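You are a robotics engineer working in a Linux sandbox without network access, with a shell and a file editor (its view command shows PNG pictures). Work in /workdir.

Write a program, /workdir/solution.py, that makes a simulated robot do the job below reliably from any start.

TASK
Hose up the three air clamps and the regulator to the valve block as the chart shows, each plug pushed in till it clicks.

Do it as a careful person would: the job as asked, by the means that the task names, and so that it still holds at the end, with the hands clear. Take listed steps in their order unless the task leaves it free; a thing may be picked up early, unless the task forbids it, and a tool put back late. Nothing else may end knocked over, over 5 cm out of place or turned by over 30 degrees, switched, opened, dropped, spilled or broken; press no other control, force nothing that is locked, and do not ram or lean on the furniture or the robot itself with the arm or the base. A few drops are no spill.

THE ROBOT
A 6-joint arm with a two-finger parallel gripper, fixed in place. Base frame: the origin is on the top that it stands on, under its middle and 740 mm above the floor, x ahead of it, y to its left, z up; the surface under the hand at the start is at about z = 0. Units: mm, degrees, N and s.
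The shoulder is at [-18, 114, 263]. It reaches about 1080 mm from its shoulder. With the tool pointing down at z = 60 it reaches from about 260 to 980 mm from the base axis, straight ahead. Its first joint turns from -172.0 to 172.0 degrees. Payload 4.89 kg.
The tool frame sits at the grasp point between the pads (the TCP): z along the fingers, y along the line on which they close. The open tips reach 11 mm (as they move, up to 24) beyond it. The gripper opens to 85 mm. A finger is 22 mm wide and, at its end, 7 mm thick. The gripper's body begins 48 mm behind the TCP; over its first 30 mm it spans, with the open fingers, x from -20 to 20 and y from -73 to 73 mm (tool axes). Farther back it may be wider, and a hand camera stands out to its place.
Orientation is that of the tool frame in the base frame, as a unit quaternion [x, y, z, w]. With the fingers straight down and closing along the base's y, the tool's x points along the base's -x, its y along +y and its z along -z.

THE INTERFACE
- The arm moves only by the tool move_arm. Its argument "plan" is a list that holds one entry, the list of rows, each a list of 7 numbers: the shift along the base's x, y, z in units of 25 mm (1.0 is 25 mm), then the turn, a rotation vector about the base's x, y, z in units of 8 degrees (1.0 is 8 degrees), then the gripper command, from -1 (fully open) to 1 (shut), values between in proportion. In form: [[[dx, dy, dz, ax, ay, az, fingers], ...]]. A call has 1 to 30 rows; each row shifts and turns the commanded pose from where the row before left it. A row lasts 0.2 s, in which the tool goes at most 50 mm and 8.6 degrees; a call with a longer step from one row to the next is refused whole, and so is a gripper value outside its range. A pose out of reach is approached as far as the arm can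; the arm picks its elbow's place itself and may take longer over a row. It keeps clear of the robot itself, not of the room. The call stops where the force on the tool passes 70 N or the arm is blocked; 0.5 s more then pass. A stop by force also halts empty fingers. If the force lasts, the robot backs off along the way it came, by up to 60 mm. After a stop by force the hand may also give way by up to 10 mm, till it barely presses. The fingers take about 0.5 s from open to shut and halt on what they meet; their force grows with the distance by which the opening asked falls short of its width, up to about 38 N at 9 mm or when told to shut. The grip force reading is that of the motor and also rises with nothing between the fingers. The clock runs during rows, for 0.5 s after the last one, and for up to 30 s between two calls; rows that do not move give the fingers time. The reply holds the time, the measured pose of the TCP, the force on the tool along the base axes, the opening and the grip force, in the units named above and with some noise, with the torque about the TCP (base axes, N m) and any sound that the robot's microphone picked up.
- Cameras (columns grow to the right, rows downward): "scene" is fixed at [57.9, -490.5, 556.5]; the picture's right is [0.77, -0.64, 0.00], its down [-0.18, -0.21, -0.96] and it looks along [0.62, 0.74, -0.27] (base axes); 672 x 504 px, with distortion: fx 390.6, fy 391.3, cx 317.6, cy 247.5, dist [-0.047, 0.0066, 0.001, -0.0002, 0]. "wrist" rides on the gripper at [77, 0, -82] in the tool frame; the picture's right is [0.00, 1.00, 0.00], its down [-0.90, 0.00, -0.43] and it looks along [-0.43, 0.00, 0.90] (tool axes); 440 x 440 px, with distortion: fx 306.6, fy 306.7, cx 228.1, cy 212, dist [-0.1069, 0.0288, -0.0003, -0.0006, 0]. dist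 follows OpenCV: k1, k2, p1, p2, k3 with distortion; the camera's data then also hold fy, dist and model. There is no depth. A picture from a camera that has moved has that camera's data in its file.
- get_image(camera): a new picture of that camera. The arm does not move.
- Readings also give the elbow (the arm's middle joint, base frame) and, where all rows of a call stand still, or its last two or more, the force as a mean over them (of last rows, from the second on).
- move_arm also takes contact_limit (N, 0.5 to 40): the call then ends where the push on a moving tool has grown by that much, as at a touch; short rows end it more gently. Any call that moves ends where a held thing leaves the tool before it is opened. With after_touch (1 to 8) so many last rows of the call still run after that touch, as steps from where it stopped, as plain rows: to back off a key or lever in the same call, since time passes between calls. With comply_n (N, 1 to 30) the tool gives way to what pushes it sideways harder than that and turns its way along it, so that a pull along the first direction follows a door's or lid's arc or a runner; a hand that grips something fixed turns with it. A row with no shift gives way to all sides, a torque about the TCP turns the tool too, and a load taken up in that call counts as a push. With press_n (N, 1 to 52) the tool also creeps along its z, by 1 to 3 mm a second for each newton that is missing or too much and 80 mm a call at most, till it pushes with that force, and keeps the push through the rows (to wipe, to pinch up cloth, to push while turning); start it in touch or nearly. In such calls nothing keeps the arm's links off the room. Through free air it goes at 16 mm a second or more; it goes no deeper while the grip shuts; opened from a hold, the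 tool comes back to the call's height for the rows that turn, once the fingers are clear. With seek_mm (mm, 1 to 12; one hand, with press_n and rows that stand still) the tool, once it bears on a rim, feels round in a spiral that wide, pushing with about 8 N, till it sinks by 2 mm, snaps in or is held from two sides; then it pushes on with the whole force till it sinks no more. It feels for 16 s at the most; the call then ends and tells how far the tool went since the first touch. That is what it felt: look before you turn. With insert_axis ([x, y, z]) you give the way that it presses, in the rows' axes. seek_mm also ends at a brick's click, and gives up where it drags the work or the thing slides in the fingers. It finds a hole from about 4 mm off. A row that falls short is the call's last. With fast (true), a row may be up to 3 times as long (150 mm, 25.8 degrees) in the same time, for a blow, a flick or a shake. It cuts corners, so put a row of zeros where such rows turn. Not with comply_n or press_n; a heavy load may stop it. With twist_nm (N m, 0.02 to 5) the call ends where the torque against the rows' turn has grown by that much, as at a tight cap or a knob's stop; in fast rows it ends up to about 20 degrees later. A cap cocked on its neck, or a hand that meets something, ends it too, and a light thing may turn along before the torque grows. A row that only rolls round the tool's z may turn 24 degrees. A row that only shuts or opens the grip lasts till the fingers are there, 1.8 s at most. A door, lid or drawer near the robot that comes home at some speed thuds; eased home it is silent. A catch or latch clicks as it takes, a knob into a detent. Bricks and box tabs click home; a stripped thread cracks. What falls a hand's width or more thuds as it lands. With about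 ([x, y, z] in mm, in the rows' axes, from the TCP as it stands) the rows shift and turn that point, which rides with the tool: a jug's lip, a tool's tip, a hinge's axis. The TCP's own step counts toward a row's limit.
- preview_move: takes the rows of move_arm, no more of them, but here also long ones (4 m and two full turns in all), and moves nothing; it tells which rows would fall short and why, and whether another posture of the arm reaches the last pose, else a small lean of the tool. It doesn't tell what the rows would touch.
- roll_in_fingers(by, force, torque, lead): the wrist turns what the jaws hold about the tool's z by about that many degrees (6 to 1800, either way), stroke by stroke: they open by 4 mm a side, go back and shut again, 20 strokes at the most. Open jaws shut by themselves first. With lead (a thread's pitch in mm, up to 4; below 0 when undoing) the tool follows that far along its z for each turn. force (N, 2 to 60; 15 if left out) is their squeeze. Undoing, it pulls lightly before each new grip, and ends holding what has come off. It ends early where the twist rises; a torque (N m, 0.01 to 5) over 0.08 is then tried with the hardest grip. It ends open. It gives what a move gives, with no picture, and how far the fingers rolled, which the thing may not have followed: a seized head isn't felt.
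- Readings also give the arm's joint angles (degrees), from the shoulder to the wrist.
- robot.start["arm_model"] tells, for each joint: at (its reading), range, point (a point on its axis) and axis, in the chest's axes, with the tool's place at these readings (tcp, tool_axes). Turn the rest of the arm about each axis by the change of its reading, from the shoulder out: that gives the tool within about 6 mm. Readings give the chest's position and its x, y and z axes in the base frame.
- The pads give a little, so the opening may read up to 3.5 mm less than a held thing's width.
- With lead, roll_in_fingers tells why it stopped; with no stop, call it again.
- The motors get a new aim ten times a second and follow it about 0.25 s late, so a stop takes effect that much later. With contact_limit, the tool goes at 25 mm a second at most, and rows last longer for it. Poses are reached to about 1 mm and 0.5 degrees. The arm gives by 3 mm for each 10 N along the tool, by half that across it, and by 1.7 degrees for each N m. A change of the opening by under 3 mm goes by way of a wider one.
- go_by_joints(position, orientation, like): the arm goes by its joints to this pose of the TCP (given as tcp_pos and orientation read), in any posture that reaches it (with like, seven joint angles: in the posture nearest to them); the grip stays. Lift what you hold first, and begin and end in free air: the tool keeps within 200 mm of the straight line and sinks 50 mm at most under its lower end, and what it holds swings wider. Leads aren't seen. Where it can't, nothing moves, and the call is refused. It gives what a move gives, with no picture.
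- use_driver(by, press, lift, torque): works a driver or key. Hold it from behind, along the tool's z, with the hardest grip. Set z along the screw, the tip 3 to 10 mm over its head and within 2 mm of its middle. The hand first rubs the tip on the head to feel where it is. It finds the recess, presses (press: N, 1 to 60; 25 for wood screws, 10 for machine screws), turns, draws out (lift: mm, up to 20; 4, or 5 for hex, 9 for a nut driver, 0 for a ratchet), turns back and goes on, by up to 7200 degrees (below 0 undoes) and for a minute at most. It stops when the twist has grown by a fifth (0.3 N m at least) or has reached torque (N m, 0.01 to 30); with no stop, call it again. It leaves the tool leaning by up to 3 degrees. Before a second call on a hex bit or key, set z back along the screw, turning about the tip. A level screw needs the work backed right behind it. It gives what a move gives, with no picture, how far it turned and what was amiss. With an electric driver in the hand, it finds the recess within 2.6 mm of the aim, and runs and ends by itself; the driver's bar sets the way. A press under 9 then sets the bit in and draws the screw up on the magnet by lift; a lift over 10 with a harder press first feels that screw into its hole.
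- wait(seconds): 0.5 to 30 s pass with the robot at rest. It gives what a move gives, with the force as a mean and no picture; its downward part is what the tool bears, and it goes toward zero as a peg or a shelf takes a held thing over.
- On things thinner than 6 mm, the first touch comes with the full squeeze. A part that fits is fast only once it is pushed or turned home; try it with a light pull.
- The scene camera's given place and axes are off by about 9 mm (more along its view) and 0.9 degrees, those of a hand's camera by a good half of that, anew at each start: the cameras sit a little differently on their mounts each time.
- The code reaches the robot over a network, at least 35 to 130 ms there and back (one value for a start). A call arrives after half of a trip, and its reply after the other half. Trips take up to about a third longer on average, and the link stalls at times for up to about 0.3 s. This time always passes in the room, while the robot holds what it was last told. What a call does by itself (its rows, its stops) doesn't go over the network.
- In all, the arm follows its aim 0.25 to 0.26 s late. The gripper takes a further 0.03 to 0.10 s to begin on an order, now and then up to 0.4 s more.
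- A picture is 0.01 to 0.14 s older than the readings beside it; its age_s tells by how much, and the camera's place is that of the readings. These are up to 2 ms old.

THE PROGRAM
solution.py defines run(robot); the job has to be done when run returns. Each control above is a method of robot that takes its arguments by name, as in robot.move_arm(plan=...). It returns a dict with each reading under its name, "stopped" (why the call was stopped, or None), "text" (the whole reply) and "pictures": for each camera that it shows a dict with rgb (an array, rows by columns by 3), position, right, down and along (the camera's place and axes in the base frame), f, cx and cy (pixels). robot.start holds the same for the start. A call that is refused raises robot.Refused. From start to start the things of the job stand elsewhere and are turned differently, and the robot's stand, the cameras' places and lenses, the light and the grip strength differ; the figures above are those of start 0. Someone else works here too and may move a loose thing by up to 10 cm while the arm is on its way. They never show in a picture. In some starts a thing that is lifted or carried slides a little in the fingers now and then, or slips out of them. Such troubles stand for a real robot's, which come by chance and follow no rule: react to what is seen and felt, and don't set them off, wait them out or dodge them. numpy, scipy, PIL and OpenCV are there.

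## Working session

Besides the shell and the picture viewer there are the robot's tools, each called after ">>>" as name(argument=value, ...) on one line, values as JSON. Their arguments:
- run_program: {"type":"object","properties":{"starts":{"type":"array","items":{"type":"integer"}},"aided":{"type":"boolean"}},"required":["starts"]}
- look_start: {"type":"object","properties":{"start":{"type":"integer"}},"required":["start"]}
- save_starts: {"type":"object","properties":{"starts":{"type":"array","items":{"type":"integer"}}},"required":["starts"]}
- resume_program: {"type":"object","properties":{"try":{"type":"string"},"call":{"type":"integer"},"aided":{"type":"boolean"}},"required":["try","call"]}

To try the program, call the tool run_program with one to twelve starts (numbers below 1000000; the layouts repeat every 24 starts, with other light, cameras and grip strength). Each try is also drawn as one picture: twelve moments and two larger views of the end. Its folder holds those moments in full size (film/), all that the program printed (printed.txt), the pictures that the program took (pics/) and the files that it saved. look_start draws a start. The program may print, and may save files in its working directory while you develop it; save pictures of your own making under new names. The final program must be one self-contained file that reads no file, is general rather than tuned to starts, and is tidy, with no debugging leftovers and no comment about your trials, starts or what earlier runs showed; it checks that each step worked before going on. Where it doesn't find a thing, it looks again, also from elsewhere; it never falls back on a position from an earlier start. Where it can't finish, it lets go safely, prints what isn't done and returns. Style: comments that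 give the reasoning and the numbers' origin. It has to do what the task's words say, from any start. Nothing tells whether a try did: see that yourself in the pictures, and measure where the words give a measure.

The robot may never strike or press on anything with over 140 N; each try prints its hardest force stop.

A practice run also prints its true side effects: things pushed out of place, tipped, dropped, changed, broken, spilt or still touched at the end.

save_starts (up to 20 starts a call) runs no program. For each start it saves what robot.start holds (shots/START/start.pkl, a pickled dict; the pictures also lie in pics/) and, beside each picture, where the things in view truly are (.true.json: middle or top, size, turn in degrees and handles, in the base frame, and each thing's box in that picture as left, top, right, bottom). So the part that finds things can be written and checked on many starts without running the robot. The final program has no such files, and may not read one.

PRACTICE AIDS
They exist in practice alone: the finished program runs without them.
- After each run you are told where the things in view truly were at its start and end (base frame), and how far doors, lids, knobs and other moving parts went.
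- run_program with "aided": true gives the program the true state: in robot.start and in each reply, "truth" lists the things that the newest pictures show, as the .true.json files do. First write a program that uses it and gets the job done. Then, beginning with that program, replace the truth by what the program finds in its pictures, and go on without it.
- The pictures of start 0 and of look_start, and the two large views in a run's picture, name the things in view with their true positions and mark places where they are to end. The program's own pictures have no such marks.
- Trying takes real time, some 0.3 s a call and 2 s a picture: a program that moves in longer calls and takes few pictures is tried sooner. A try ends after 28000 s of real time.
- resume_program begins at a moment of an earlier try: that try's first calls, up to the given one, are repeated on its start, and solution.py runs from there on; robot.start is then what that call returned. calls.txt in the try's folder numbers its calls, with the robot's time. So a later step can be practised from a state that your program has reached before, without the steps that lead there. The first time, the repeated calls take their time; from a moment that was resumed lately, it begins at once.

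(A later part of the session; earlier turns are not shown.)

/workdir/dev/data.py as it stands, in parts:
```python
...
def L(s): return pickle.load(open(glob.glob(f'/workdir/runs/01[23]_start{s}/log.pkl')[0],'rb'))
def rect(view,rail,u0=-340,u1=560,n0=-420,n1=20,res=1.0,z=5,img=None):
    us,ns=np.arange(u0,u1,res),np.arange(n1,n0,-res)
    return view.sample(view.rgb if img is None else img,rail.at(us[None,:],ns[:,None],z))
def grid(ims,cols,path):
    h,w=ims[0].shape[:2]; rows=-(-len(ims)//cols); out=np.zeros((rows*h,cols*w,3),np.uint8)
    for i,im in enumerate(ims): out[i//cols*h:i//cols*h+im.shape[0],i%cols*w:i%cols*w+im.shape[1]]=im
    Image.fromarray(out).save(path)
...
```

```bash
cd /workdir/dev; cat p_see.py; cat ../solution.py
```

```text
from p_setup import *  #DEV


def read_diagram(view, rail):
    """Pairs of port indices that the chart's diagram joins, or None.

    The diagram has the ports in the rail's order and gives each hose a level run of its own,
    so the runs' ends, counted from the left, are the ports.
    """
    # The chart leans back by 25 degrees from an edge 200 mm behind the ports and 180 mm up.
    us, slope = np.arange(-190, 420), np.arange(330, 40, -1)[:, None]
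    sheet = rail.at(us, 200 + slope * np.sin(np.radians(25)), 180 + slope * np.cos(np.radians(25)))
    ends = []
    for colour, tint in tints(view.rgb).items():
        # Lines that cross cut gaps of up to 10 mm into a run; the legend's swatches are 25 mm long.
        inked = cv2.morphologyEx((view.sample(tint, sheet) > 0.45).astype(np.uint8), cv2.MORPH_CLOSE, np.ones((1, 17)))
        runs = cv2.morphologyEx(cv2.dilate(inked, np.ones((3, 1))), cv2.MORPH_OPEN, np.ones((1, 61)))
        for left, top, width, height, _ in cv2.connectedComponentsWithStats(runs)[2][1:]:
            if height < 16 and left > 0:
                ends += [(left, top, colour), (left + width, top, colour)]
    ends.sort()
    if [colour for _, _, colour in ends] != list(PORT_COLOUR):
        return None
    pairs = [(i, j) for j in range(len(ends)) for i in range(j) if ends[i][1:] == ends[j][1:]]
    return sorted(pairs) if len(pairs) == 7 else None


def read_chart(arm, rail):
    for u, n, z, lean in [(110, -180, 470, 90), (110, -230, 480, 85), (60, -140, 440, 92), (150, -200, 400, 100)]:
        pose = camera_pose(rail.at(u, n, z), rail.yaw, lean)
        if arm.reaches(pose):
            arm.go(pose, opening=85, rest=1)
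            pairs = read_diagram(arm.look(), rail)
            if pairs:
                return pairs
    raise GiveUp("the chart could not be read")


# A plug, measured along its axis from the middle of its hexagonal body (mm).
HEX_HALF_LENGTH, HEX_HALF_WIDTH, STEM_TIP, TUBE_START = 14.0, 8.5, 29.0, -21.0
AXIS_HEIGHT = 7.4  # of a plug that lies on a flat
TUBE_LENGTH = 422.0


def flat(degrees):
    """Unit vectors on the bench (u, n) for headings counted from n towards -u, as yaw counts."""
    return np.stack([-np.sin(np.radians(degrees)), np.cos(np.radians(degrees))], -1)


def patch(along, across):
    return np.array([(a, b) for a in along for b in across], float)


def spread_out(places, angles, points):
    """Points given as (along, across) for things at these places and headings."""
    ahead, right = flat(np.asarray(angles))[..., None, :], flat(np.asarray(angles) - 90)[..., None, :]
    return np.asarray(places)[..., None, :] + points[:, :1] * ahead + points[:, 1:] * right


class Plug:
    def __init__(self, colour, place, angle, score=1.0):
        self.colour, self.place, self.angle, self.score = colour, np.array(place, float), wrap(angle), score

    def at(self, along, across=0.0):
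        return self.place + along * flat(self.angle) + across * flat(self.angle - 90)

    def __repr__(self):  #DEV
        return f"{self.colour[0]}({self.place[0]:.0f},{self.place[1]:.0f},{self.angle:.0f}|{self.score:.2f})"  #DEV


class Bench:
    """A picture laid flat at the height of lying plugs, one cell a millimetre, in (u, n)."""

    BODY = patch(np.linspace(-12, 12, 9), np.linspace(-6.5, 6.5, 5))
    ENDS = patch((-18, -17, 17, 18), np.linspace(-7, 7, 5))
    FLANKS = patch(np.linspace(-10, 10, 5), (-11.5, 11.5))
    TUBE = patch(np.linspace(-36, -24, 5), (-1, 1))
    STEM = patch(np.linspace(21, 33, 5), (-1, 1))

    def __init__(self, view, rail):
        self.view, self.rail = view, rail
        eye = rail.local(view.at)
        rim = rail.local(view.on_plane([(0, 0), (439, 0), (0, 439), (439, 439)], rail.at(0, 0, AXIS_HEIGHT)))[:, :2]
        self.corner = np.maximum(rim.min(0), (-480, -520)).round()
        far = np.minimum(rim.max(0), (700, 40))
        grid = rail.at(np.arange(self.corner[0], far[0]), np.arange(self.corner[1], far[1])[:, None], AXIS_HEIGHT)
        self.eye = eye
        self.tint = {colour: view.sample(tint, grid) for colour, tint in tints(view.rgb).items()}
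        # The rail's base plate is blue too. Its lip stands 10 mm out and is far darker than a hose.
        bright = view.sample(view.rgb.max(2).astype(np.float32), grid)
        plate = (rail.local(grid)[..., 1] > -14) & (bright < 1.15 * np.median(bright[bright > 0]))
        self.tint["blue"][plate] = 0
        self.any = np.maximum.reduce(list(self.tint.values()))
        # The open fingers fill the lower corners, give or take the camera's seat.
        clear = np.ones(view.rgb.shape[:2], np.float32)
        clear[235:, :160] = clear[235:, 300:] = clear[390:] = 0
        self.seen = view.sample(clear, grid)

    def read(self, layer, points):
        cells = (np.asarray(points) - self.corner).astype(np.float32)
        values = cv2.remap(layer, cells.reshape(-1, cells.shape[-2], 2), None, cv2.INTER_LINEAR)
        return values.reshape(cells.shape[:-1])

    def plug_scores(self, colour, places, angles):
        """How like a plug the picture is there: a filled body, cut off at both ends by bare metal,
        with tube behind it and none ahead. Where another hose hides the body it counts half."""
        own = self.tint[colour]

        def mean(layer, points):
            return self.read(layer, spread_out(places, angles, points)).mean(-1)

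        return (0.5 * mean(own, self.BODY) + 0.5 * mean(self.any, self.BODY) - 0.5 * mean(own, self.ENDS)
                - 0.15 * mean(own, self.FLANKS) + 0.2 * (mean(own, self.TUBE) - mean(own, self.STEM) - 1))

    def refine(self, plug, steps=(2, 1, 0.5, 0.25)):
        offsets = np.array([(u, n, a) for u in (-1, 0, 1) for n in (-1, 0, 1) for a in (-3, 0, 3)], float)
        state = np.r_[plug.place, plug.angle]
        for step in np.repeat(steps, 3):
            trials = state + step * offsets
            scores = self.plug_scores(plug.colour, trials[:, :2], trials[:, 2])
            state = trials[scores.argmax()]
        return Plug(plug.colour, state[:2], state[2], scores.max())

    def plugs(self, colour):
        """The plugs of this colour that lie on the bench."""
        thick = cv2.blur(self.tint[colour], (13, 13))[::3, ::3] > 0.62
        places = np.argwhere(thick)[:, ::-1] * 3 + self.corner
        places = places[places[:, 1] < -18]
        if not len(places):
            return []
        angles = np.arange(0, 360, 12.0)
        scores = np.array([self.plug_scores(colour, places, np.full(len(places), angle)) for angle in angles])
        found, best = [], scores.max(0)
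        while best.max() > 0.4:
            k = best.argmax()
            plug = self.refine(Plug(colour, places[k], angles[scores[:, k].argmax()]))
            best[np.linalg.norm(places - places[k], axis=1) < 12] = 0
            if plug.score > 0.66 and all(np.linalg.norm(plug.place - other.place) > 14 for other in found):
                found.append(plug)
        return found

    def follow(self, colour, start, angle):
        """Ways from a tube's end to a little past its middle: for each 5 mm step of a beam search,
        the places, headings, costs and parents.

        Bare bench costs much, a stretch hidden by another hose or a finger little. The hoses keep
        their U, so a bend is dear in a leg and cheap in the middle. Its cost has a cap, since a
        loop that stands on edge looks like a hairpin.
        """
        own = cv2.blur(self.tint[colour], (3, 3))
        gain = 2 * own + (1 - own) * np.maximum(1.6 * self.any, 1.2 * (1 - self.seen))
        turns = np.array([-75, -45, -26, -15, -8, -3, 0, 3, 8, 15, 26, 45, 75.0])
        places = spread_out(start, angle, patch([0], (-4, -2, 0, 2, 4)))
        angles, costs, steps = np.full(5, float(angle)), np.zeros(5), []
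        for length in np.arange(5, TUBE_LENGTH / 2 + 50, 5):
            bend = (turns / 16) ** 2 if length < TUBE_LENGTH / 2 - 45 else (turns / 40) ** 2
            new_angles = angles[:, None] + turns
            new_places = places[:, None] + 5 * flat(new_angles)
            new_costs = (costs[:, None] + np.minimum(bend, 2 + abs(turns) / 20) + 2 - self.read(gain, new_places)).ravel()
            new_angles, new_places = new_angles.ravel(), new_places.reshape(-1, 2)
            order = np.argsort(new_costs)[:3000]
            cells = np.c_[new_places[order] // 2.5, new_angles[order] % 360 // 12] @ [1e7, 1e3, 1]
            keep = order[np.sort(np.unique(cells, return_index=True)[1])][:600]
            places, angles, costs = new_places[keep], new_angles[keep], new_costs[keep]
            steps.append((places, angles, costs, keep // len(turns)))
        return steps


def join(one, other):
    """Cost and course of the best tube of the right length made of two followed halves."""
    middle = int(TUBE_LENGTH / 10)
    near = range(middle - 9, len(other))
    # With the root of its cost as a further coordinate, the nearest state is the cheapest to join.
    states = np.vstack([np.c_[other[k][0] / 3, -3 * flat(other[k][1]),
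                              np.sqrt(other[k][2] + ((5 * (middle + k + 2) - TUBE_LENGTH) / 14) ** 2)] for k in near])
    origins = [(k, i) for k in near for i in range(len(other[k][0]))]
    places, angles, costs, _ = one[middle]
    gaps, partners = cKDTree(states).query(np.c_[places / 3, 3 * flat(angles), 0 * costs])
    best = np.argmin(costs + gaps ** 2)

    def way_back(steps, last, index):
        way = []
        for points, _, _, parents in steps[last::-1]:
            way.append(points[index])
            index = parents[index]
        return way

    course = way_back(one, middle, best)[::-1] + way_back(other, *origins[partners[best]])
    return costs[best] + gaps[best] ** 2, np.array(course)


def cheapest_pairing(costs, left):
    """Total cost and pairs of the best pairing. An end may stay single (its mate is out of sight)
    at about the cost of a tube that is badly hidden."""
    if not left:
        return 0.0, []
    first, rest = left[0], left[1:]
    total, pairs = cheapest_pairing(costs, rest)
    options = [(total + 20, pairs)]
    for mate in rest:
        total, pairs = cheapest_pairing(costs, [k for k in rest if k != mate])
        options.append((total + costs[first, mate], pairs + [(first, mate)]))
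    return min(options)
import sys; sys.path.insert(0,'/workdir/dev')
from p_see import *
import pickle, itertools
CORNER=np.array([-11,0,23.7])
def run(robot):
    arm=Arm(robot); log={'ev':[]}
    def rec(*a): log['ev'].append(a); pickle.dump(log,open('log.pkl','wb'))
    rail=locate_rail(arm); rail=calibrate(arm,rail); log['rail']=rail; log['mount']=arm.mount
    def hold(place,angle,z,lean=45):
        r=hand(rail.yaw+angle,lean); c=np.asarray(place)-5*flat(angle)
        return rail.at(c[0],c[1],z)-r.apply(CORNER),r
    def pick(p):
        for lean in (45,35,25):
            if arm.reaches(hold(p.place,p.angle,0,lean)): break
        arm.go(hold(p.place,p.angle,140,lean),hold(p.place,p.angle,70,lean),opening=85,rest=1)
        v=arm.look(); b=Bench(v,rail); q=min(b.plugs(p.colour),key=lambda x:np.linalg.norm(x.place-p.place)); rec('hover',v,p,q)
        arm.fingers(30)
        arm.go(hold(q.place,q.angle,18,lean),step=25)
        arm.go(hold(q.place,q.angle,6,lean),step=3,contact_limit=4)
        ok=arm.go(hold(q.place,q.angle,-4,lean),step=1,contact_limit=3)
        pos,r=arm.pose(); z=rail.local(pos+r.apply(CORNER))[2]; f=arm.force()
        arm.shift(0.8*UP,rest=2); pos,r=arm.pose(); z2=rail.local(pos+r.apply(CORNER))[2]
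        arm.fingers(0,4)
        print('pick',p,q,lean,'touch',round(z,1),f,round(z2,1),arm.reply['opening'],arm.force())
        return lean,z2-z
    def insert(port,lean,dz):
        u=PORT_U[port]; z=50-7.4+dz
        for roll in (0,-10,-20,-30,-40):
            P=lambda n,zz: turned(hold((u,n-29),0,zz,lean),rail.at(u,n,zz-z+50),roll*rail.n)
            if arm.reaches(P(-30,z+35),P(-8,z)): break
        arm.go((arm.aim[0]+75*UP,arm.aim[1]),P(-30,z+35),P(-8,z),step=20,rest=2)
        rec('hand',arm.look(),port,arm.pose(),lean,roll)
        f=arm.force()
        arm.go(rest=29,press_n=20,seek_mm=5,insert_axis=[float(x) for x in rail.n])
        d=rail.local(arm.pose()[0])-rail.local(P(15,z)[0])
        print('  ins',PORT_NAME[port],roll,f,arm.reply.get('heard'),d.round(1),arm.reply['clock'],arm.reply['stopped'], [l for l in arm.reply['text'].split('\n') if 'went' in l])
        rec('seated',arm.look(),port,arm.pose(),lean,roll)
        arm.fingers(28); arm.go((arm.aim[0]+60*UP-15*rail.n,arm.aim[1]),step=25)
    for first,second,uu,side in [(13,9,420,1),(12,8,315,1),(5,11,210,1),(4,10,105,1),(2,7,0,1),(1,6,-105,1),(0,3,-210,1)]:
        c=PORT_COLOUR[first]
        v=look_down(arm,rail,uu); b=Bench(v,rail); P=b.plugs(c); rec('top',v,P)
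        p=max(P,key=lambda x:x.place[0]*side)
        insert(first,*pick(p))
        v=look_down(arm,rail,PORT_U[first]); b=Bench(v,rail); P=b.plugs(c)
        s=rail.local(v.on_plane(v.project(rail.at(PORT_U[first],-37,50)),rail.at(0,0,AXIS_HEIGHT)))[0,:2]
        F=b.follow(c,s,180); J=[join(F,b.follow(c,q.at(TUBE_START),q.angle+180)) for q in P]
        k=int(np.argmin([j[0] for j in J])); rec('mate',v,P,J[k][1]); print(' mate',P,[round(j[0]) for j in J])
        insert(second,*pick(P[k]))
    for u in (300,0): rec('top',look_down(arm,rail,u),[])
    print(arm.sounds)
```

```bash
cd /workdir/dev; cat data.py ev.py mont.py t_trace.py t_reach.py; ls ../runs | tail -8; ls ../runs/014_start30; cat ../runs/014_start30/printed.txt | head -60
```

```text
import sys,pickle,glob; sys.path.insert(0,'/workdir/dev')
from p_see import *
from PIL import Image
np.set_printoptions(precision=1,suppress=True,linewidth=200)
def L(s): return pickle.load(open(glob.glob(f'/workdir/runs/01[23]_start{s}/log.pkl')[0],'rb'))
def rect(view,rail,u0=-340,u1=560,n0=-420,n1=20,res=1.0,z=5,img=None):
    us,ns=np.arange(u0,u1,res),np.arange(n1,n0,-res)
    return view.sample(view.rgb if img is None else img,rail.at(us[None,:],ns[:,None],z))
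def grid(ims,cols,path):
    h,w=ims[0].shape[:2]; rows=-(-len(ims)//cols); out=np.zeros((rows*h,cols*w,3),np.uint8)
    for i,im in enumerate(ims): out[i//cols*h:i//cols*h+im.shape[0],i%cols*w:i%cols*w+im.shape[1]]=im
    Image.fromarray(out).save(path)
def bench_image(b,scale=1.5,paths=(),plugs=(),tint=False):
    h,w=b.any.shape; rail=b.rail
    us=np.arange(b.corner[0],b.corner[0]+w,1/scale); ns=np.arange(b.corner[1]+h,b.corner[1],-1/scale)
    if tint:
        t=b.tint; im=(np.dstack([t['red']+t['yellow'],t['yellow'],t['blue']]).clip(0,1)*255).astype(np.uint8)[::-1]; im=cv2.resize(im,(len(us),len(ns)))
    else: im=b.view.sample(b.view.rgb,rail.at(us[None,:],ns[:,None],AXIS_HEIGHT)).copy()
    px=lambda p:np.round(np.c_[(np.atleast_2d(p)[:,0]-us[0])*scale,(ns[0]-np.atleast_2d(p)[:,1])*scale]).astype(np.int32)
    for p in paths: cv2.polylines(im,[px(p)],False,(255,255,255),1)
    for p in plugs: cv2.polylines(im,[px([p.at(14,-8.5),p.at(14,0),p.at(29),p.at(14,0),p.at(14,8.5),p.at(-14,8.5),p.at(-14,-8.5)])],True,(0,255,0),1)
    return im
from data import *
def events(run):
    return pickle.load(open(f'/workdir/runs/{run}/log.pkl','rb'))
if __name__=='__main__':
    l=events(sys.argv[1]); kinds=sys.argv[2].split(','); lo,hi=(int(x) for x in sys.argv[3:5]); ims=[]
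    for i,e in enumerate(l['ev']):
        if lo<=i<hi and (e[0] in kinds or kinds==['all']):
            im=e[1].rgb.copy(); cv2.putText(im,f'{i} {e[0]}',(5,430),0,0.6,(255,255,255),1); ims.append(im)
    grid(ims[:20],min(5,len(ims)) if len(ims)>8 else 4,'/workdir/dev/m1.png'); print(len(l['ev']))
import cv2,sys,numpy as np
def mont(ims,cols,out,scale=1):
    h=max(i.shape[0] for i in ims);w=max(i.shape[1] for i in ims)
    rows=(len(ims)+cols-1)//cols
    M=np.zeros((rows*h,cols*w,3),np.uint8)
    for k,i in enumerate(ims):
        if i.ndim==2: i=cv2.cvtColor(i,cv2.COLOR_GRAY2BGR)
        M[k//cols*h:k//cols*h+i.shape[0],k%cols*w:k%cols*w+i.shape[1]]=i
    if scale!=1: M=cv2.resize(M,None,fx=scale,fy=scale,interpolation=cv2.INTER_CUBIC if scale>1 else cv2.INTER_AREA)
    cv2.imwrite(out,M)
if __name__=='__main__':
    out,cols,scale=sys.argv[1],int(sys.argv[2]),float(sys.argv[3])
    ims=[]
    for f in sys.argv[4:]:
        i=cv2.imread(f)
        if i is None: continue
        cv2.putText(i,'/'.join(f.split('/')[-3::2])[-28:],(3,14),0,0.45,(0,255,255),1); ims.append(i)
    mont(ims,cols,out,scale)
from data import *
import time,itertools
lens=[]
for s in range(24,48):
    l=L(s); r=l['rail']; msg=[]; t=time.time()
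    for v,(lo,hi) in zip(l['survey'],[(230,600),(-10,230),(-400,-10)]):
        b=Bench(v,r)
        for c in COLOURS:
            P=b.plugs(c); F=[b.follow(c,p.at(TUBE_START),p.angle+180) for p in P]
            C=np.full((len(P),len(P)),999.)
            for i,j in itertools.combinations(range(len(P)),2): C[i,j]=C[j,i]=join(F[i],F[j])[0]
            tot,pairs=cheapest_pairing(C,list(range(len(P))))
            for i,j in pairs:
                if not lo<=(P[i].place[0]+P[j].place[0])/2<hi: continue
                C2=C.copy(); C2[i,j]=C2[j,i]=999; margin=cheapest_pairing(C2,list(range(len(P))))[0]-tot
                d=np.linalg.norm(P[i].place-P[j].place); lens.append((C[i,j],margin))
                if d>70 or margin<15: msg.append(f"{P[i]}-{P[j]} {C[i,j]:.0f} m{margin:.0f} d{d:.0f}")
    print(s,round(time.time()-t,1),len(lens),msg)
lens=np.array(lens); print(np.percentile(lens,[1,10,50,90,99],axis=0))
from data import *
CORNER=np.array([-11,0,23.7])
for s in range(24,48):
    l=L(s); rail=l['rail']; d=pickle.load(open(f'/workdir/shots/{s-24 if s!=28 else 28}/start.pkl','rb'))
    K=Kinematics(d); q0=K.solve((rail.at(200,-150,100),hand(rail.yaw,30)),K.rest)
    def hold(place,angle,z,lean=45):
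        r=hand(rail.yaw+angle,lean); c=np.asarray(place)-5*flat(angle)
        return rail.at(c[0],c[1],z)-r.apply(CORNER),r
    b=Bench(l['survey'][0],rail); out=[]
    for c in ('blue','yellow'):
        for p in b.plugs(c):
            best=None
            for lean in (45,35,25,15,5):
                q=K.solve(hold(p.place,p.angle,0,lean),q0); q2=K.solve(hold(p.place,p.angle,60,lean),q0)
                if q is not None and q2 is not None and q[1]<82 and q2[2]>16: best=lean; break
            if best!=45: out.append(f"{c[0]}({p.place[0]:.0f},{p.place[1]:.0f},{p.angle:.0f}):{best}")
    print(s,rail.local(K.points[0])[:2].round(),*out)
013_start42
013_start43
013_start44
013_start45
013_start46
013_start47
014_start29
014_start30
calls.txt
film
film.png
log.pkl
pics
printed.txt
solution.py
cal [ 442.   -110.19   -1.21   89.99] [ 0.14  4.52  0.95 -0.1  -0.44  0.22] 0.06
STOP None True [ 884.  -252.7  205.6] [ 912. -233.   95.] [-31.2, 76.0, 0.0, 1.1, 63.1, 71.7, 45.4]
STOP None True [ 893.4 -247.9  143.4] [ 912. -233.   43.] [-30.6, 79.2, 0.0, 3.7, 67.9, 71.6, 44.6]
pick y(469,-118,14|0.98) y(469,-118,14|0.99) 25 touch 1.5 [0.  0.5 0.1] 1.5 17.3 [ 0.06 -0.06  0.14]
STOP None True [ 902.1 -229.6   94. ] [ 863. -152.   68.] [-29.2, 83.7, 0.0, 1.5, 69.5, 71.7, 44.2]
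  ins WHITE OPEN 0 [-0.8 -0.9 -0.3] None [ 39.4 -20.3  26.3] 72.8 None []
 mate [y(211,-110,-13|0.99), y(260,-116,-13|0.99), y(458,-33,20|0.99), y(388,-64,31|0.99)] [8321, 7621, 32, 26]
pick y(388,-64,31|0.99) y(389,-65,31|1.00) 25 touch 1.2 [-0.6  0.8  0.9] 1.1 17.1 [-0.37 -0.74  1.81]
  ins 3B 0 [ 0.15  0.12 -0.32] snap [ 0.5 -0.1  2.6] 99.9 stopped in row 19: it sank and bears again, or is held from two sides; the commanded pose is now the measured one ['the tool went since the first touch: [-0.6, 13.9, 1.4]']
pick b(342,-130,14|0.91) b(344,-131,13|0.97) 35 touch 8.7 [-0.3  0.2  1.3] 8.8 0.1 [-1.95  0.31 11.74]
STOP stopped in row 3: the held thing left the tool; the commanded pose is now the measured one True [ 788.9 -250.4   52.9] [ 827. -157.   67.] [-36.0, 65.4, 0.0, 45.9, 83.7, 67.7, 35.7]
  ins WHITE CLOSE 0 [ 0.  -0.6  1. ] None [-38.9 -36.5 -16.1] 131.5 None []
 mate [b(98,-82,14|0.98), b(142,-76,14|0.98), b(346,-127,10|0.88), b(315,-134,5|0.95)] [1823, 1284, 743, 803]
pick b(346,-127,10|0.88) b(347,-127,11|0.92) 45 touch 4.8 [0.2 0.6 2. ] 4.8 18.3 [-0.23  0.21  1.69]
  ins 3A 0 [ 0.48 -0.02 -0.16] None [  1.6 -14.3   3.1] 171.8 None ['the tool went since the first touch: [2.7, 0.7, 4.7]']
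pick y(338,-86,-46|0.98) y(338,-86,-44|1.00) 45 touch 1.3 [-0.2 -0.1  0.3] 2.1 17.4 [ 0.16 -0.06  0.58]
  ins 1B 0 [ 0.37  0.21 -0.36] snap [0.1 3.9 2.9] 200.1 stopped in row 21: it sank and bears again, or is held from two sides; the commanded pose is now the measured one ['the tool went since the first touch: [-0.2, 14.0, 1.6]']
 mate [y(34,-100,8|0.98), y(-12,-106,8|0.99), y(237,-109,-3|0.94), y(208,-102,68|0.82)] [622, 818, 619, 552]
pick y(208,-102,68|0.82) y(211,-108,-9|0.89) 45 touch 11.4 [-0.5 -0.4  1.3] 11.6 0.0 [-1.86 -0.56 10.66]
STOP stopped in row 3: the held thing left the tool; the commanded pose is now the measured one True [ 650.5 -231.4   49.9] [ 763. -161.   66.] [-46.5, 47.7, 0.0, 87.1, 103.5, 55.9, 42.8]
  ins ORANGE OPEN 0 [ 0.  -0.1 -0.2] None [-118.1  -28.3  -18.7] 232.5 stopped in row 29: it sank and bears again, or is held from two sides; the commanded pose is now the measured one ['the tool went since the first touch: [-4.9, 30.5, -1.7]']
pick b(265,-77,-24|0.97) b(264,-78,-22|1.00) 45 touch 1.0 [-0.5 -0.3 -0.3] 2.1 17.2 [ 0.01 -0.03  0.06]
  ins 1A 0 [ 0.2  -0.07 -0.38] snap [0.  3.8 1.7] 261.2 stopped in row 20: it sank and bears again, or is held from two sides; the commanded pose is now the measured one ['the tool went since the first touch: [-0.3, 9.2, 1.0]']
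 mate [b(-64,-126,-10|0.97), b(-110,-118,-10|0.98), b(152,-34,-10|0.94)] [2688, 3012, 11]
pick b(152,-34,-10|0.94) b(152,-36,-14|0.97) 45 touch 1.5 [0.2 0.5 0.2] 2.4 17.1 [-0.04  0.51  2.16]
  ins ORANGE CLOSE 0 [-0.1   0.08 -0.54] None [-0.9 -1.6  5.1] 292.4 stopped in row 29: it sank and bears again, or is held from two sides; the commanded pose is now the measured one ['the tool went since the first touch: [0.0, 10.8, 3.6]']
pick y(209,-110,-8|0.87) y(208,-110,-10|0.89) 45 touch 10.3 [0.4 0.2 2.1] 10.6 4.8 [-0.76  1.3  11.56]
  ins GREEN OPEN 0 [ 0.35 -0.83 -0.06] None [-4.7  3.5  0.3] 336.4 None ['the tool went since the first touch: [-5.0, 1.0, -0.4]']
 mate [y(209,-108,-8|0.98), y(36,-102,10|0.94)] [2571, 534]
pick y(36,-102,10|0.94) y(36,-102,11|1.00) 45 touch 1.5 [0.  0.1 1.1] 2.7 17.7 [ 0.15 -0.34  0.82]
  ins 2B 0 [-0.15  0.05 -0.62] snap [-0.3  3.8  3. ] 365.9 stopped in row 29: it sank and bears again, or is held from two sides; the commanded pose is now the measured one ['the tool went since the first touch: [0.8, 15.9, 4.2]']
pick b(153,-75,7|0.85) b(153,-75,8|0.70) 45 touch 11.3 [1.7 0.  4.1] 12.3 4.8 [ 2.73  2.31 13.18]
STOP stopped in row 8: the force on the tool passed its limit at 83 N (the readings are from after the stop); the commanded pose is now the measured one True [ 571.8 -187.3   98.7] [ 337. -161.   67.] [-47.6, 35.7, 0.0, 99.6, 100.2, 61.0, 28.1]
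  ins GREEN CLOSE 0 [16.8  2.3 -4.6] None [245.5   1.4  31.3] 396.8 stopped in row 29: it sank and bears again, or is held from two sides; the commanded pose is now the measured one ['the tool went since the first touch: [10.2, 31.8, -0.4]']
 mate [b(71,-32,-48|0.82), b(-63,-127,154|0.79), b(-109,-117,156|0.80)] [167, 58, 45]
STOP stopped in row 23: the arm was blocked (forearm on something outside); the commanded pose is now the measured one True [ 340.6 -211.   108.1] [ 338. -215.   93.] [-30.9, 23.5, 0.0, 147.8, 178.5, 135.0, -99.4]
pick b(-109,-117,156|0.80) b(-110,-118,-8|0.87) 45 touch 1.7 [1.1 0.4 3.4] 2.2 17.8 [0.78 0.66 2.15]
  ins 2A 0 [ 0.44 -1.02  0.63] None [-1.3 -6.7  4.8] 434.2 stopped in row 22: it sank and bears again, or is held from two sides; the commanded pose is now the measured one ['the tool went since the first touch: [-1.1, 12.6, 2.9]']
STOP None True [ 204.6 -185.9  110.6] [ 206. -188.   93.] [-85.8, 11.2, 0.0, 135.6, 101.5, 90.7, -0.5]
pick r(-238,-64,5|0.98) r(-237,-64,8|0.99) 45 touch 1.2 [0.  0.1 0.2] 1.2 17.5 [-0.53 -0.28  1.96]
  ins REGULATOR OUT 0 [ 0.33 -0.05 -0.26] snap [0.2 0.2 2.5] 460.5 stopped in row 20: it sank and bears again, or is held from two sides; the commanded pose is now the measured one ['the tool went since the first touch: [0.1, 11.4, 1.5]']
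 mate [r(-293,-43,28|0.98)] [3]
STOP None True [ 152.3 -163.6  120.7] [ 156. -165.   93.] [-82.8, 6.0, 0.0, 140.4, 103.1, 105.1, -15.4]
Traceback (most recent call last):
  File "solution.py", line 48, in run
    insert(second,*pick(P[k]))
                   ~~~~^^^^^^
  File "solution.py", line 16, in pick
    v=arm.look(); b=Bench(v,rail); q=min(b.plugs(p.colour),key=lambda x:np.linalg.norm(x.place-p.place)); rec('hover',v,p,q)
                                     ~~~^^^^^^^^^^^^^^^^^^^^^^^^^^^^^^^^^^^^^^^^^^^^^^^^^^^^^^^^^^^^^^^^
ValueError: min() iterable argument is empty
```

View /workdir/start0/pics/000_scene.png

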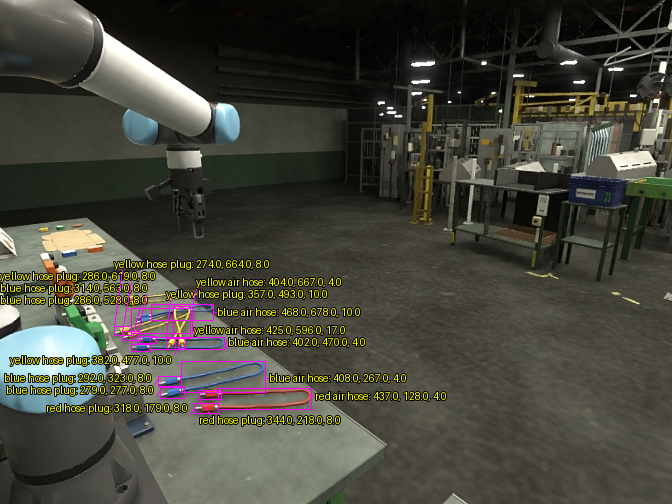

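```bash
cd /workdir/dev; cat > t_all.py <<'E'
from data import *
ims=[]
for s in range(int(sys.argv[1]),int(sys.argv[2])):
    l=L(s); r=l['rail']; V=l['survey']
    a=[rect(v,r,u0=-300,u1=520,n0=-400,n1=30,res=1.3) for v in V]
    us=np.arange(-300,520,1.3); im=np.where((us>230)[None,:,None],a[0],np.where((us>-10)[None,:,None],a[1],a[2])).copy()
    cv2.putText(im,str(s-24),(5,320),0,0.8,(255,255,255),2); ims.append(im)
grid(ims,3,'m1.png')
E
python3 t_all.py 24 36; cp m1.png m2.png; python3 t_all.py 36 48
```

```text
(no output)
```

View /workdir/dev/m2.png

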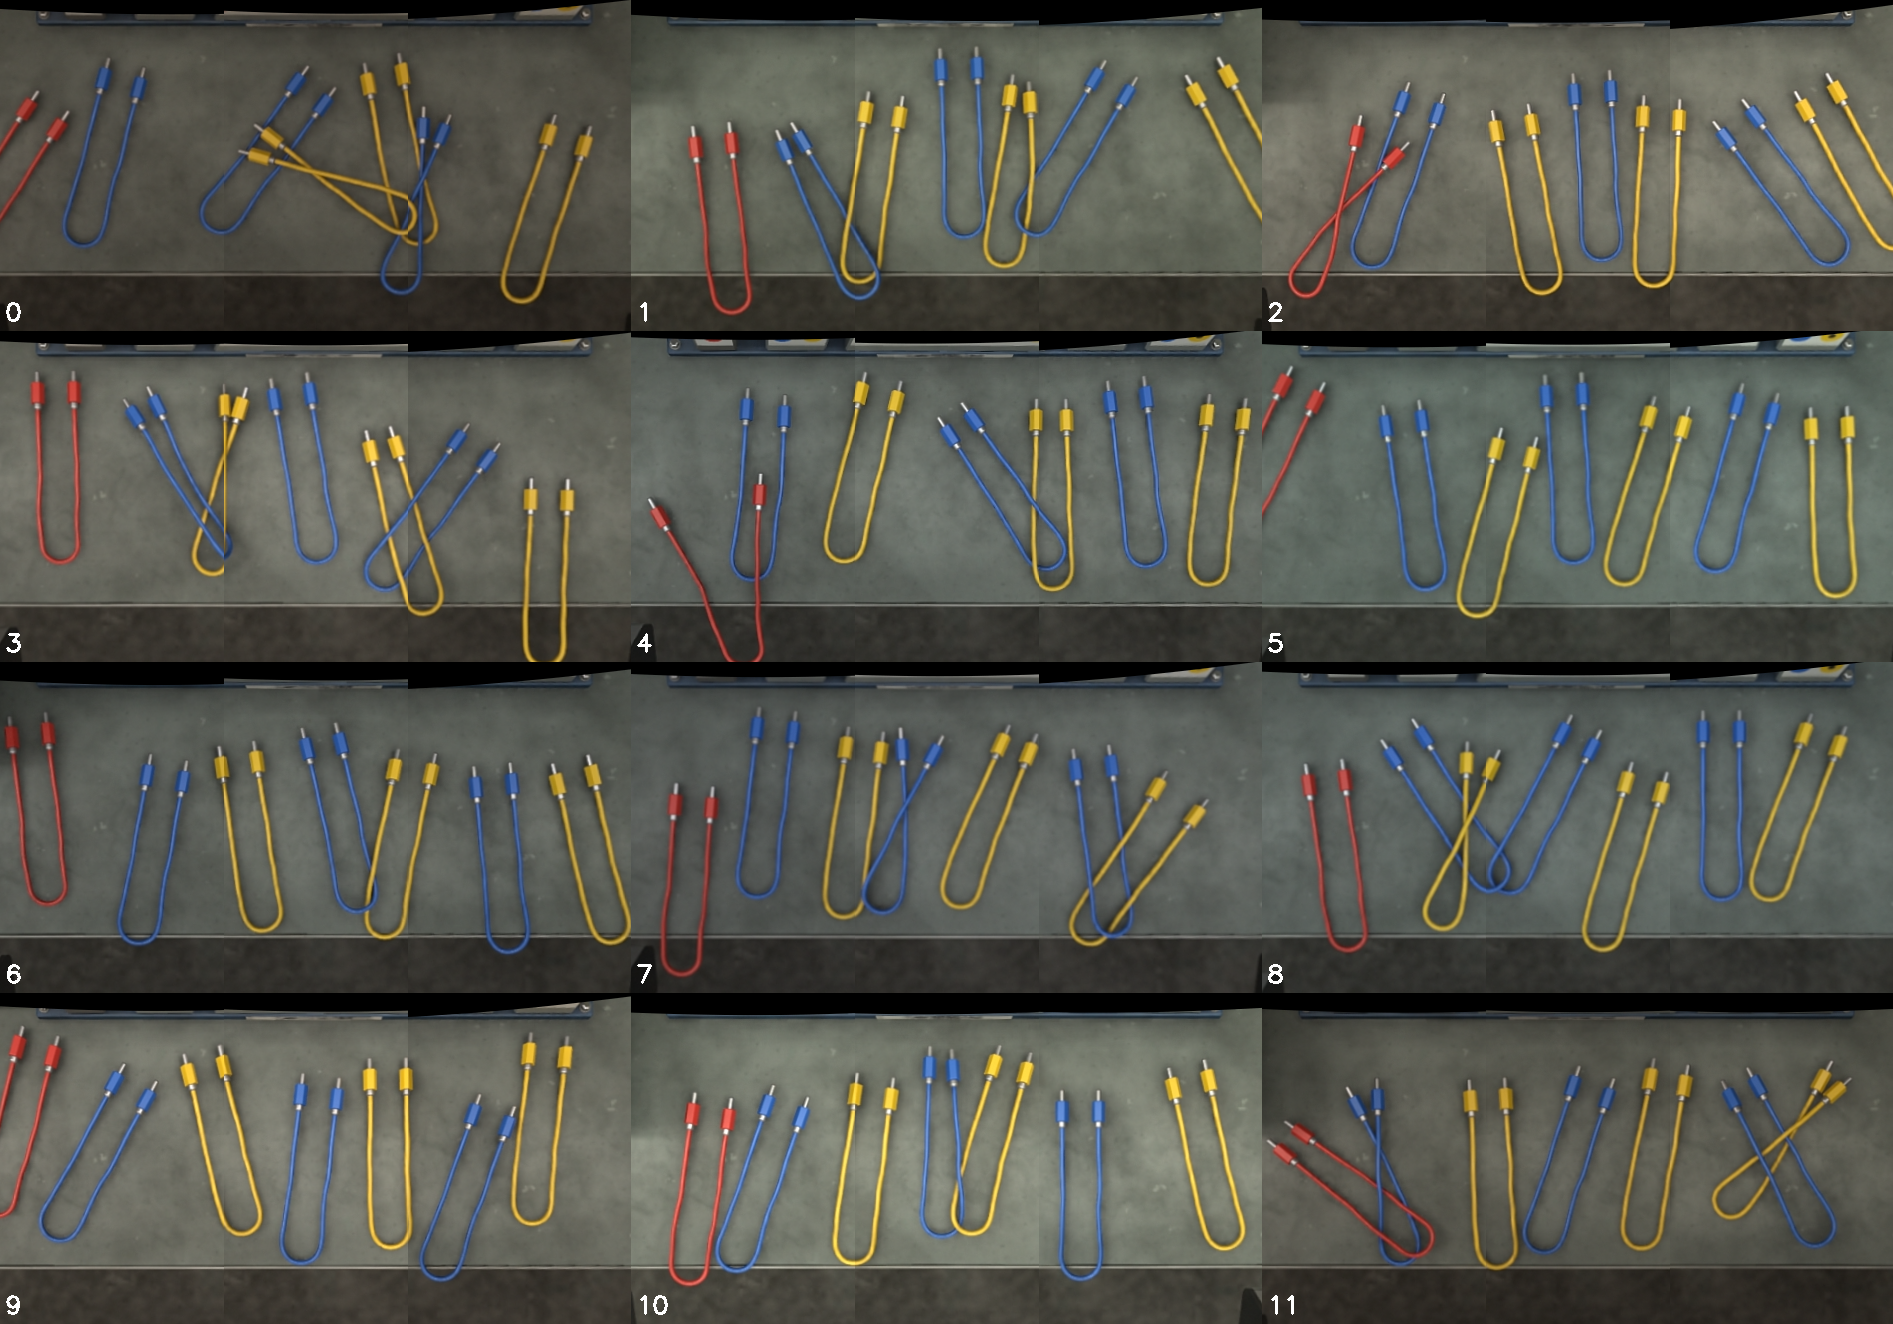

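View /workdir/dev/m1.png

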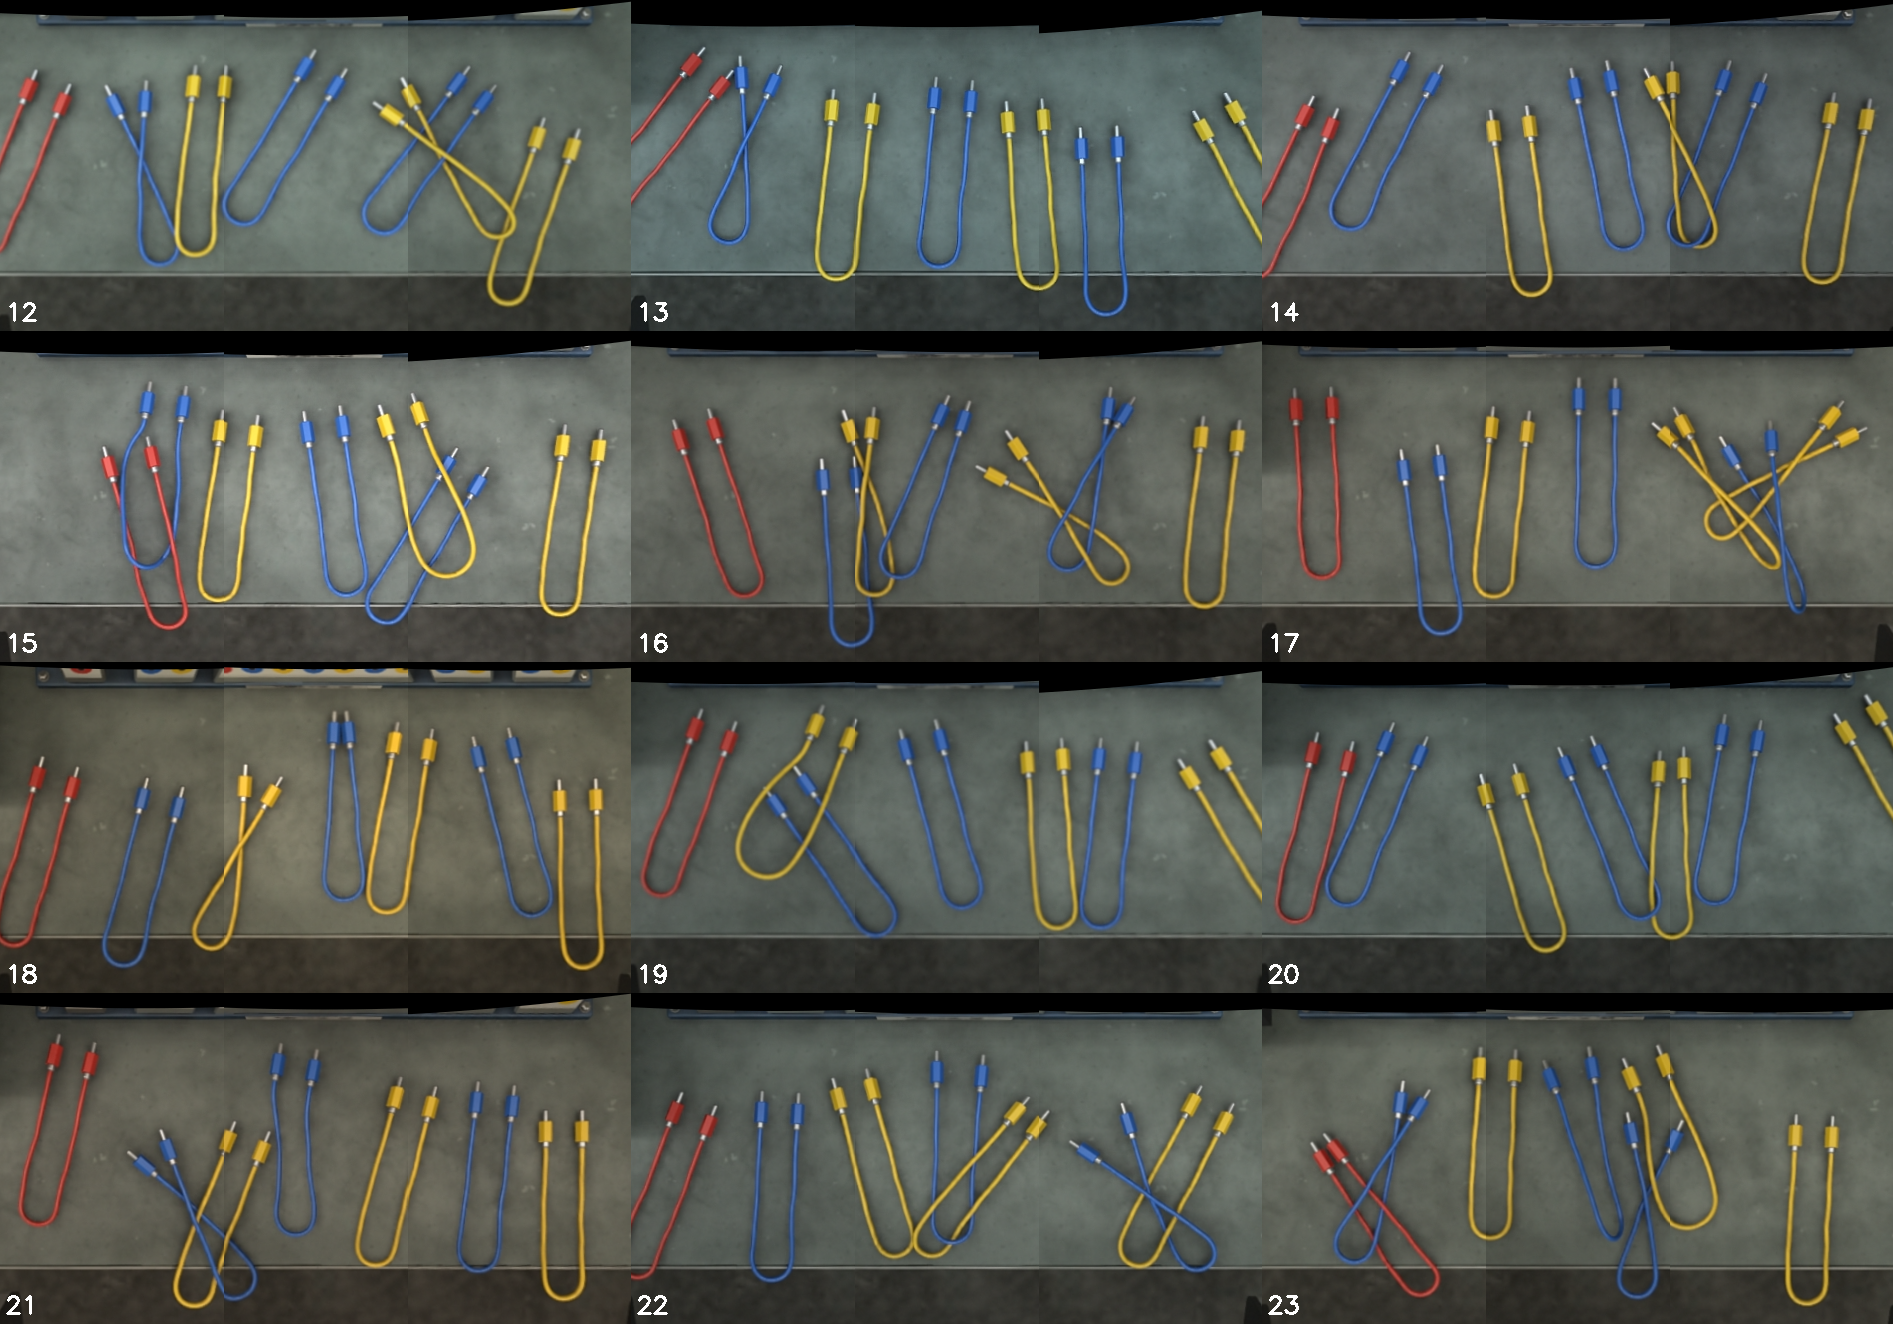

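```bash
cd /workdir/dev; python3 ev.py 014_start29 hand,hover 0 30; ls ../runs/014_start29/film; grep -E "^pick|ins|mate" ../runs/014_start29/printed.txt | cut -c1-110
```

```text
58
00_0s.png
01_20s.png
02_53s.png
03_72s.png
04_102s.png
05_128s.png
06_156s.png
07_220s.png
08_262s.png
09_322s.png
10_436s.png
11_498s.png
pick y(460,-95,0|0.99) y(459,-96,2|1.00) 25 touch 112.8 [-0.2 -0.1 -0.3] 113.6 0.0 [0.16 0.08 0.15]
  ins WHITE OPEN -10 [0.  0.  0.1] None [ -0.2 -20.8  98.3] 52.6 None []
 mate [y(413,-97,2|0.99), y(460,-95,2|0.98), y(247,-94,-17|0.99), y(202,-82,-17|1.00)] [193, 178, 3704, 4289]
pick y(460,-95,2|0.98) y(459,-96,2|1.00) 25 touch 96.1 [-0.6  0.1  0.6] 97.2 0.2 [ 0.07  0.22 -0.14]
  ins 3B 0 [-0.5  0.5  0.3] None [204.9 -19.9  61.7] 94.7 None []
pick b(362,-77,-15|0.97) b(361,-78,-16|0.99) 45 touch 1.6 [0.4 0.  0.7] 2.4 17.2 [ 0.1  -0.13  0.15]
  ins WHITE CLOSE -20 [ 0.08  0.12 -0.32] snap [-1.1  3.7  2.2] 120.2 stopped in row 24: it sank and bears aga
 mate [b(116,-52,4|0.99), b(308,-30,18|0.99)] [6720, 5]
pick b(308,-30,18|0.99) b(307,-32,18|0.99) 35 touch 1.4 [ 0.1 -0.5  0.6] 2.2 15.0 [ 0.28 -0.11 -0.11]
  ins 3A 0 [-0.29  0.16 -0.22] snap [-0.5  1.   0.8] 146.5 stopped in row 24: it sank and bears again, or is h
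pick y(460,-95,4|0.99) y(459,-96,2|0.99) 25 touch 111.0 [ 0.4 -0.4 -0.2] 112.0 0.0 [-0.13 -0.04  0.02]
  ins 1B 0 [ 1.  -0.3 -0.1] None [324.2 -23.6  86.5] 186.4 None []
 mate [y(247,-94,-14|0.94), y(4,-122,-16|0.98), y(50,-134,-14|0.98), y(200,-82,-16|0.69)] [329, 691, 706, 200]
pick y(200,-82,-16|0.69) y(202,-82,-19|0.85) 45 touch 13.0 [-1.1 -0.5  4.4] 13.3 4.7 [-0.69 -3.22  9.89]
  ins ORANGE OPEN 0 [-0.4 -0.2  0.5] None [-18.6  33.9  46.2] 220.2 None ['the tool went since the first touch
pick b(116,-52,4|0.99) b(117,-53,2|0.99) 45 touch 1.4 [-0.9  0.9 -0.6] 2.3 17.3 [0.02 0.15 0.31]
  ins 1A 0 [-0.28  0.16 -0.45] snap [-0.8  3.5  3.4] 248.4 stopped in row 29: it sank and bears again, or is h
 mate [b(-139,-93,9|0.97), b(90,-30,-39|0.98), b(-93,-86,9|0.97)] [290, 3, 215]
pick b(90,-30,-39|0.98) b(89,-32,-40|1.00) 45 touch 22.0 [ 0.2 -0.2  3.7] 22.3 0.0 [0.01 0.01 0.52]
  ins ORANGE CLOSE 0 [-0.15  0.18 -0.37] None [ 5.5  2.9 -2.9] 288.5 None ['the tool went since the first touc
pick y(248,-94,-20|0.77) y(247,-96,-17|1.00) 45 touch 1.6 [-0.1  1.1  0.1] 2.8 17.7 [-0.01  0.2   0.77]
  ins GREEN OPEN 0 [ 0.5   2.07 -0.49] None [0.5 2.8 2.3] 317.0 stopped in row 21: it sank and bears again, or
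 mate [y(100,-25,-36|0.97), y(5,-122,-16|0.98)] [20, 2766]
pick y(100,-25,-36|0.97) y(98,-27,-34|1.00) 45 touch 16.5 [2.9 0.7 0.9] 16.8 0.0 [0.69 0.29 0.67]
  ins 2B 0 [ 0.01  0.06 -0.26] None [ 1.2  2.8 -3.5] 356.3 None ['the tool went since the first touch: [0.0, 2
pick b(77,-25,-32|0.93) b(76,-28,-37|0.98) 45 touch 22.4 [0.9 3.4 3.1] 22.4 0.1 [0.06 0.27 0.69]
  ins GREEN CLOSE 0 [ 0.    0.14 -0.21] None [ 0.2  2.7 -1. ] 396.4 None ['the tool went since the first touch
 mate [b(-93,-87,9|0.98), b(-139,-94,9|0.97), b(77,-25,-32|0.93)] [117, 102, 97]
pick b(77,-25,-32|0.93) b(74,-27,-34|0.98) 45 touch 22.9 [1.6 2.3 4.1] 23.4 0.1 [0.25 0.56 0.21]
  ins 2A 0 [ 0.21  0.06 -0.28] None [-3.   2.9 -4. ] 436.5 None ['the tool went since the first touch: [0.0, -
pick r(-230,-61,-27|0.98) r(-230,-63,-27|1.00) 45 touch 1.5 [-0.7 -0.1  1.2] 1.5 17.0 [0.7  1.12 1.6 ]
  ins REGULATOR OUT 0 [-0.13  0.12 -0.76] snap [-0.5  2.6  3. ] 463.7 stopped in row 29: it sank and bears aga
 mate [r(-269,-29,19|0.98)] [4]
pick r(-269,-29,19|0.98) r(-269,-30,18|1.00) 45 touch 1.4 [-0.2  0.4  0.5] 2.4 17.3 [-0.19 -0.18  0.04]
  ins P 0 [-0.05 -0.4  -0.13] snap [-0.4  2.3  1.7] 491.0 stopped in row 21: it sank and bears again, or is he
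```

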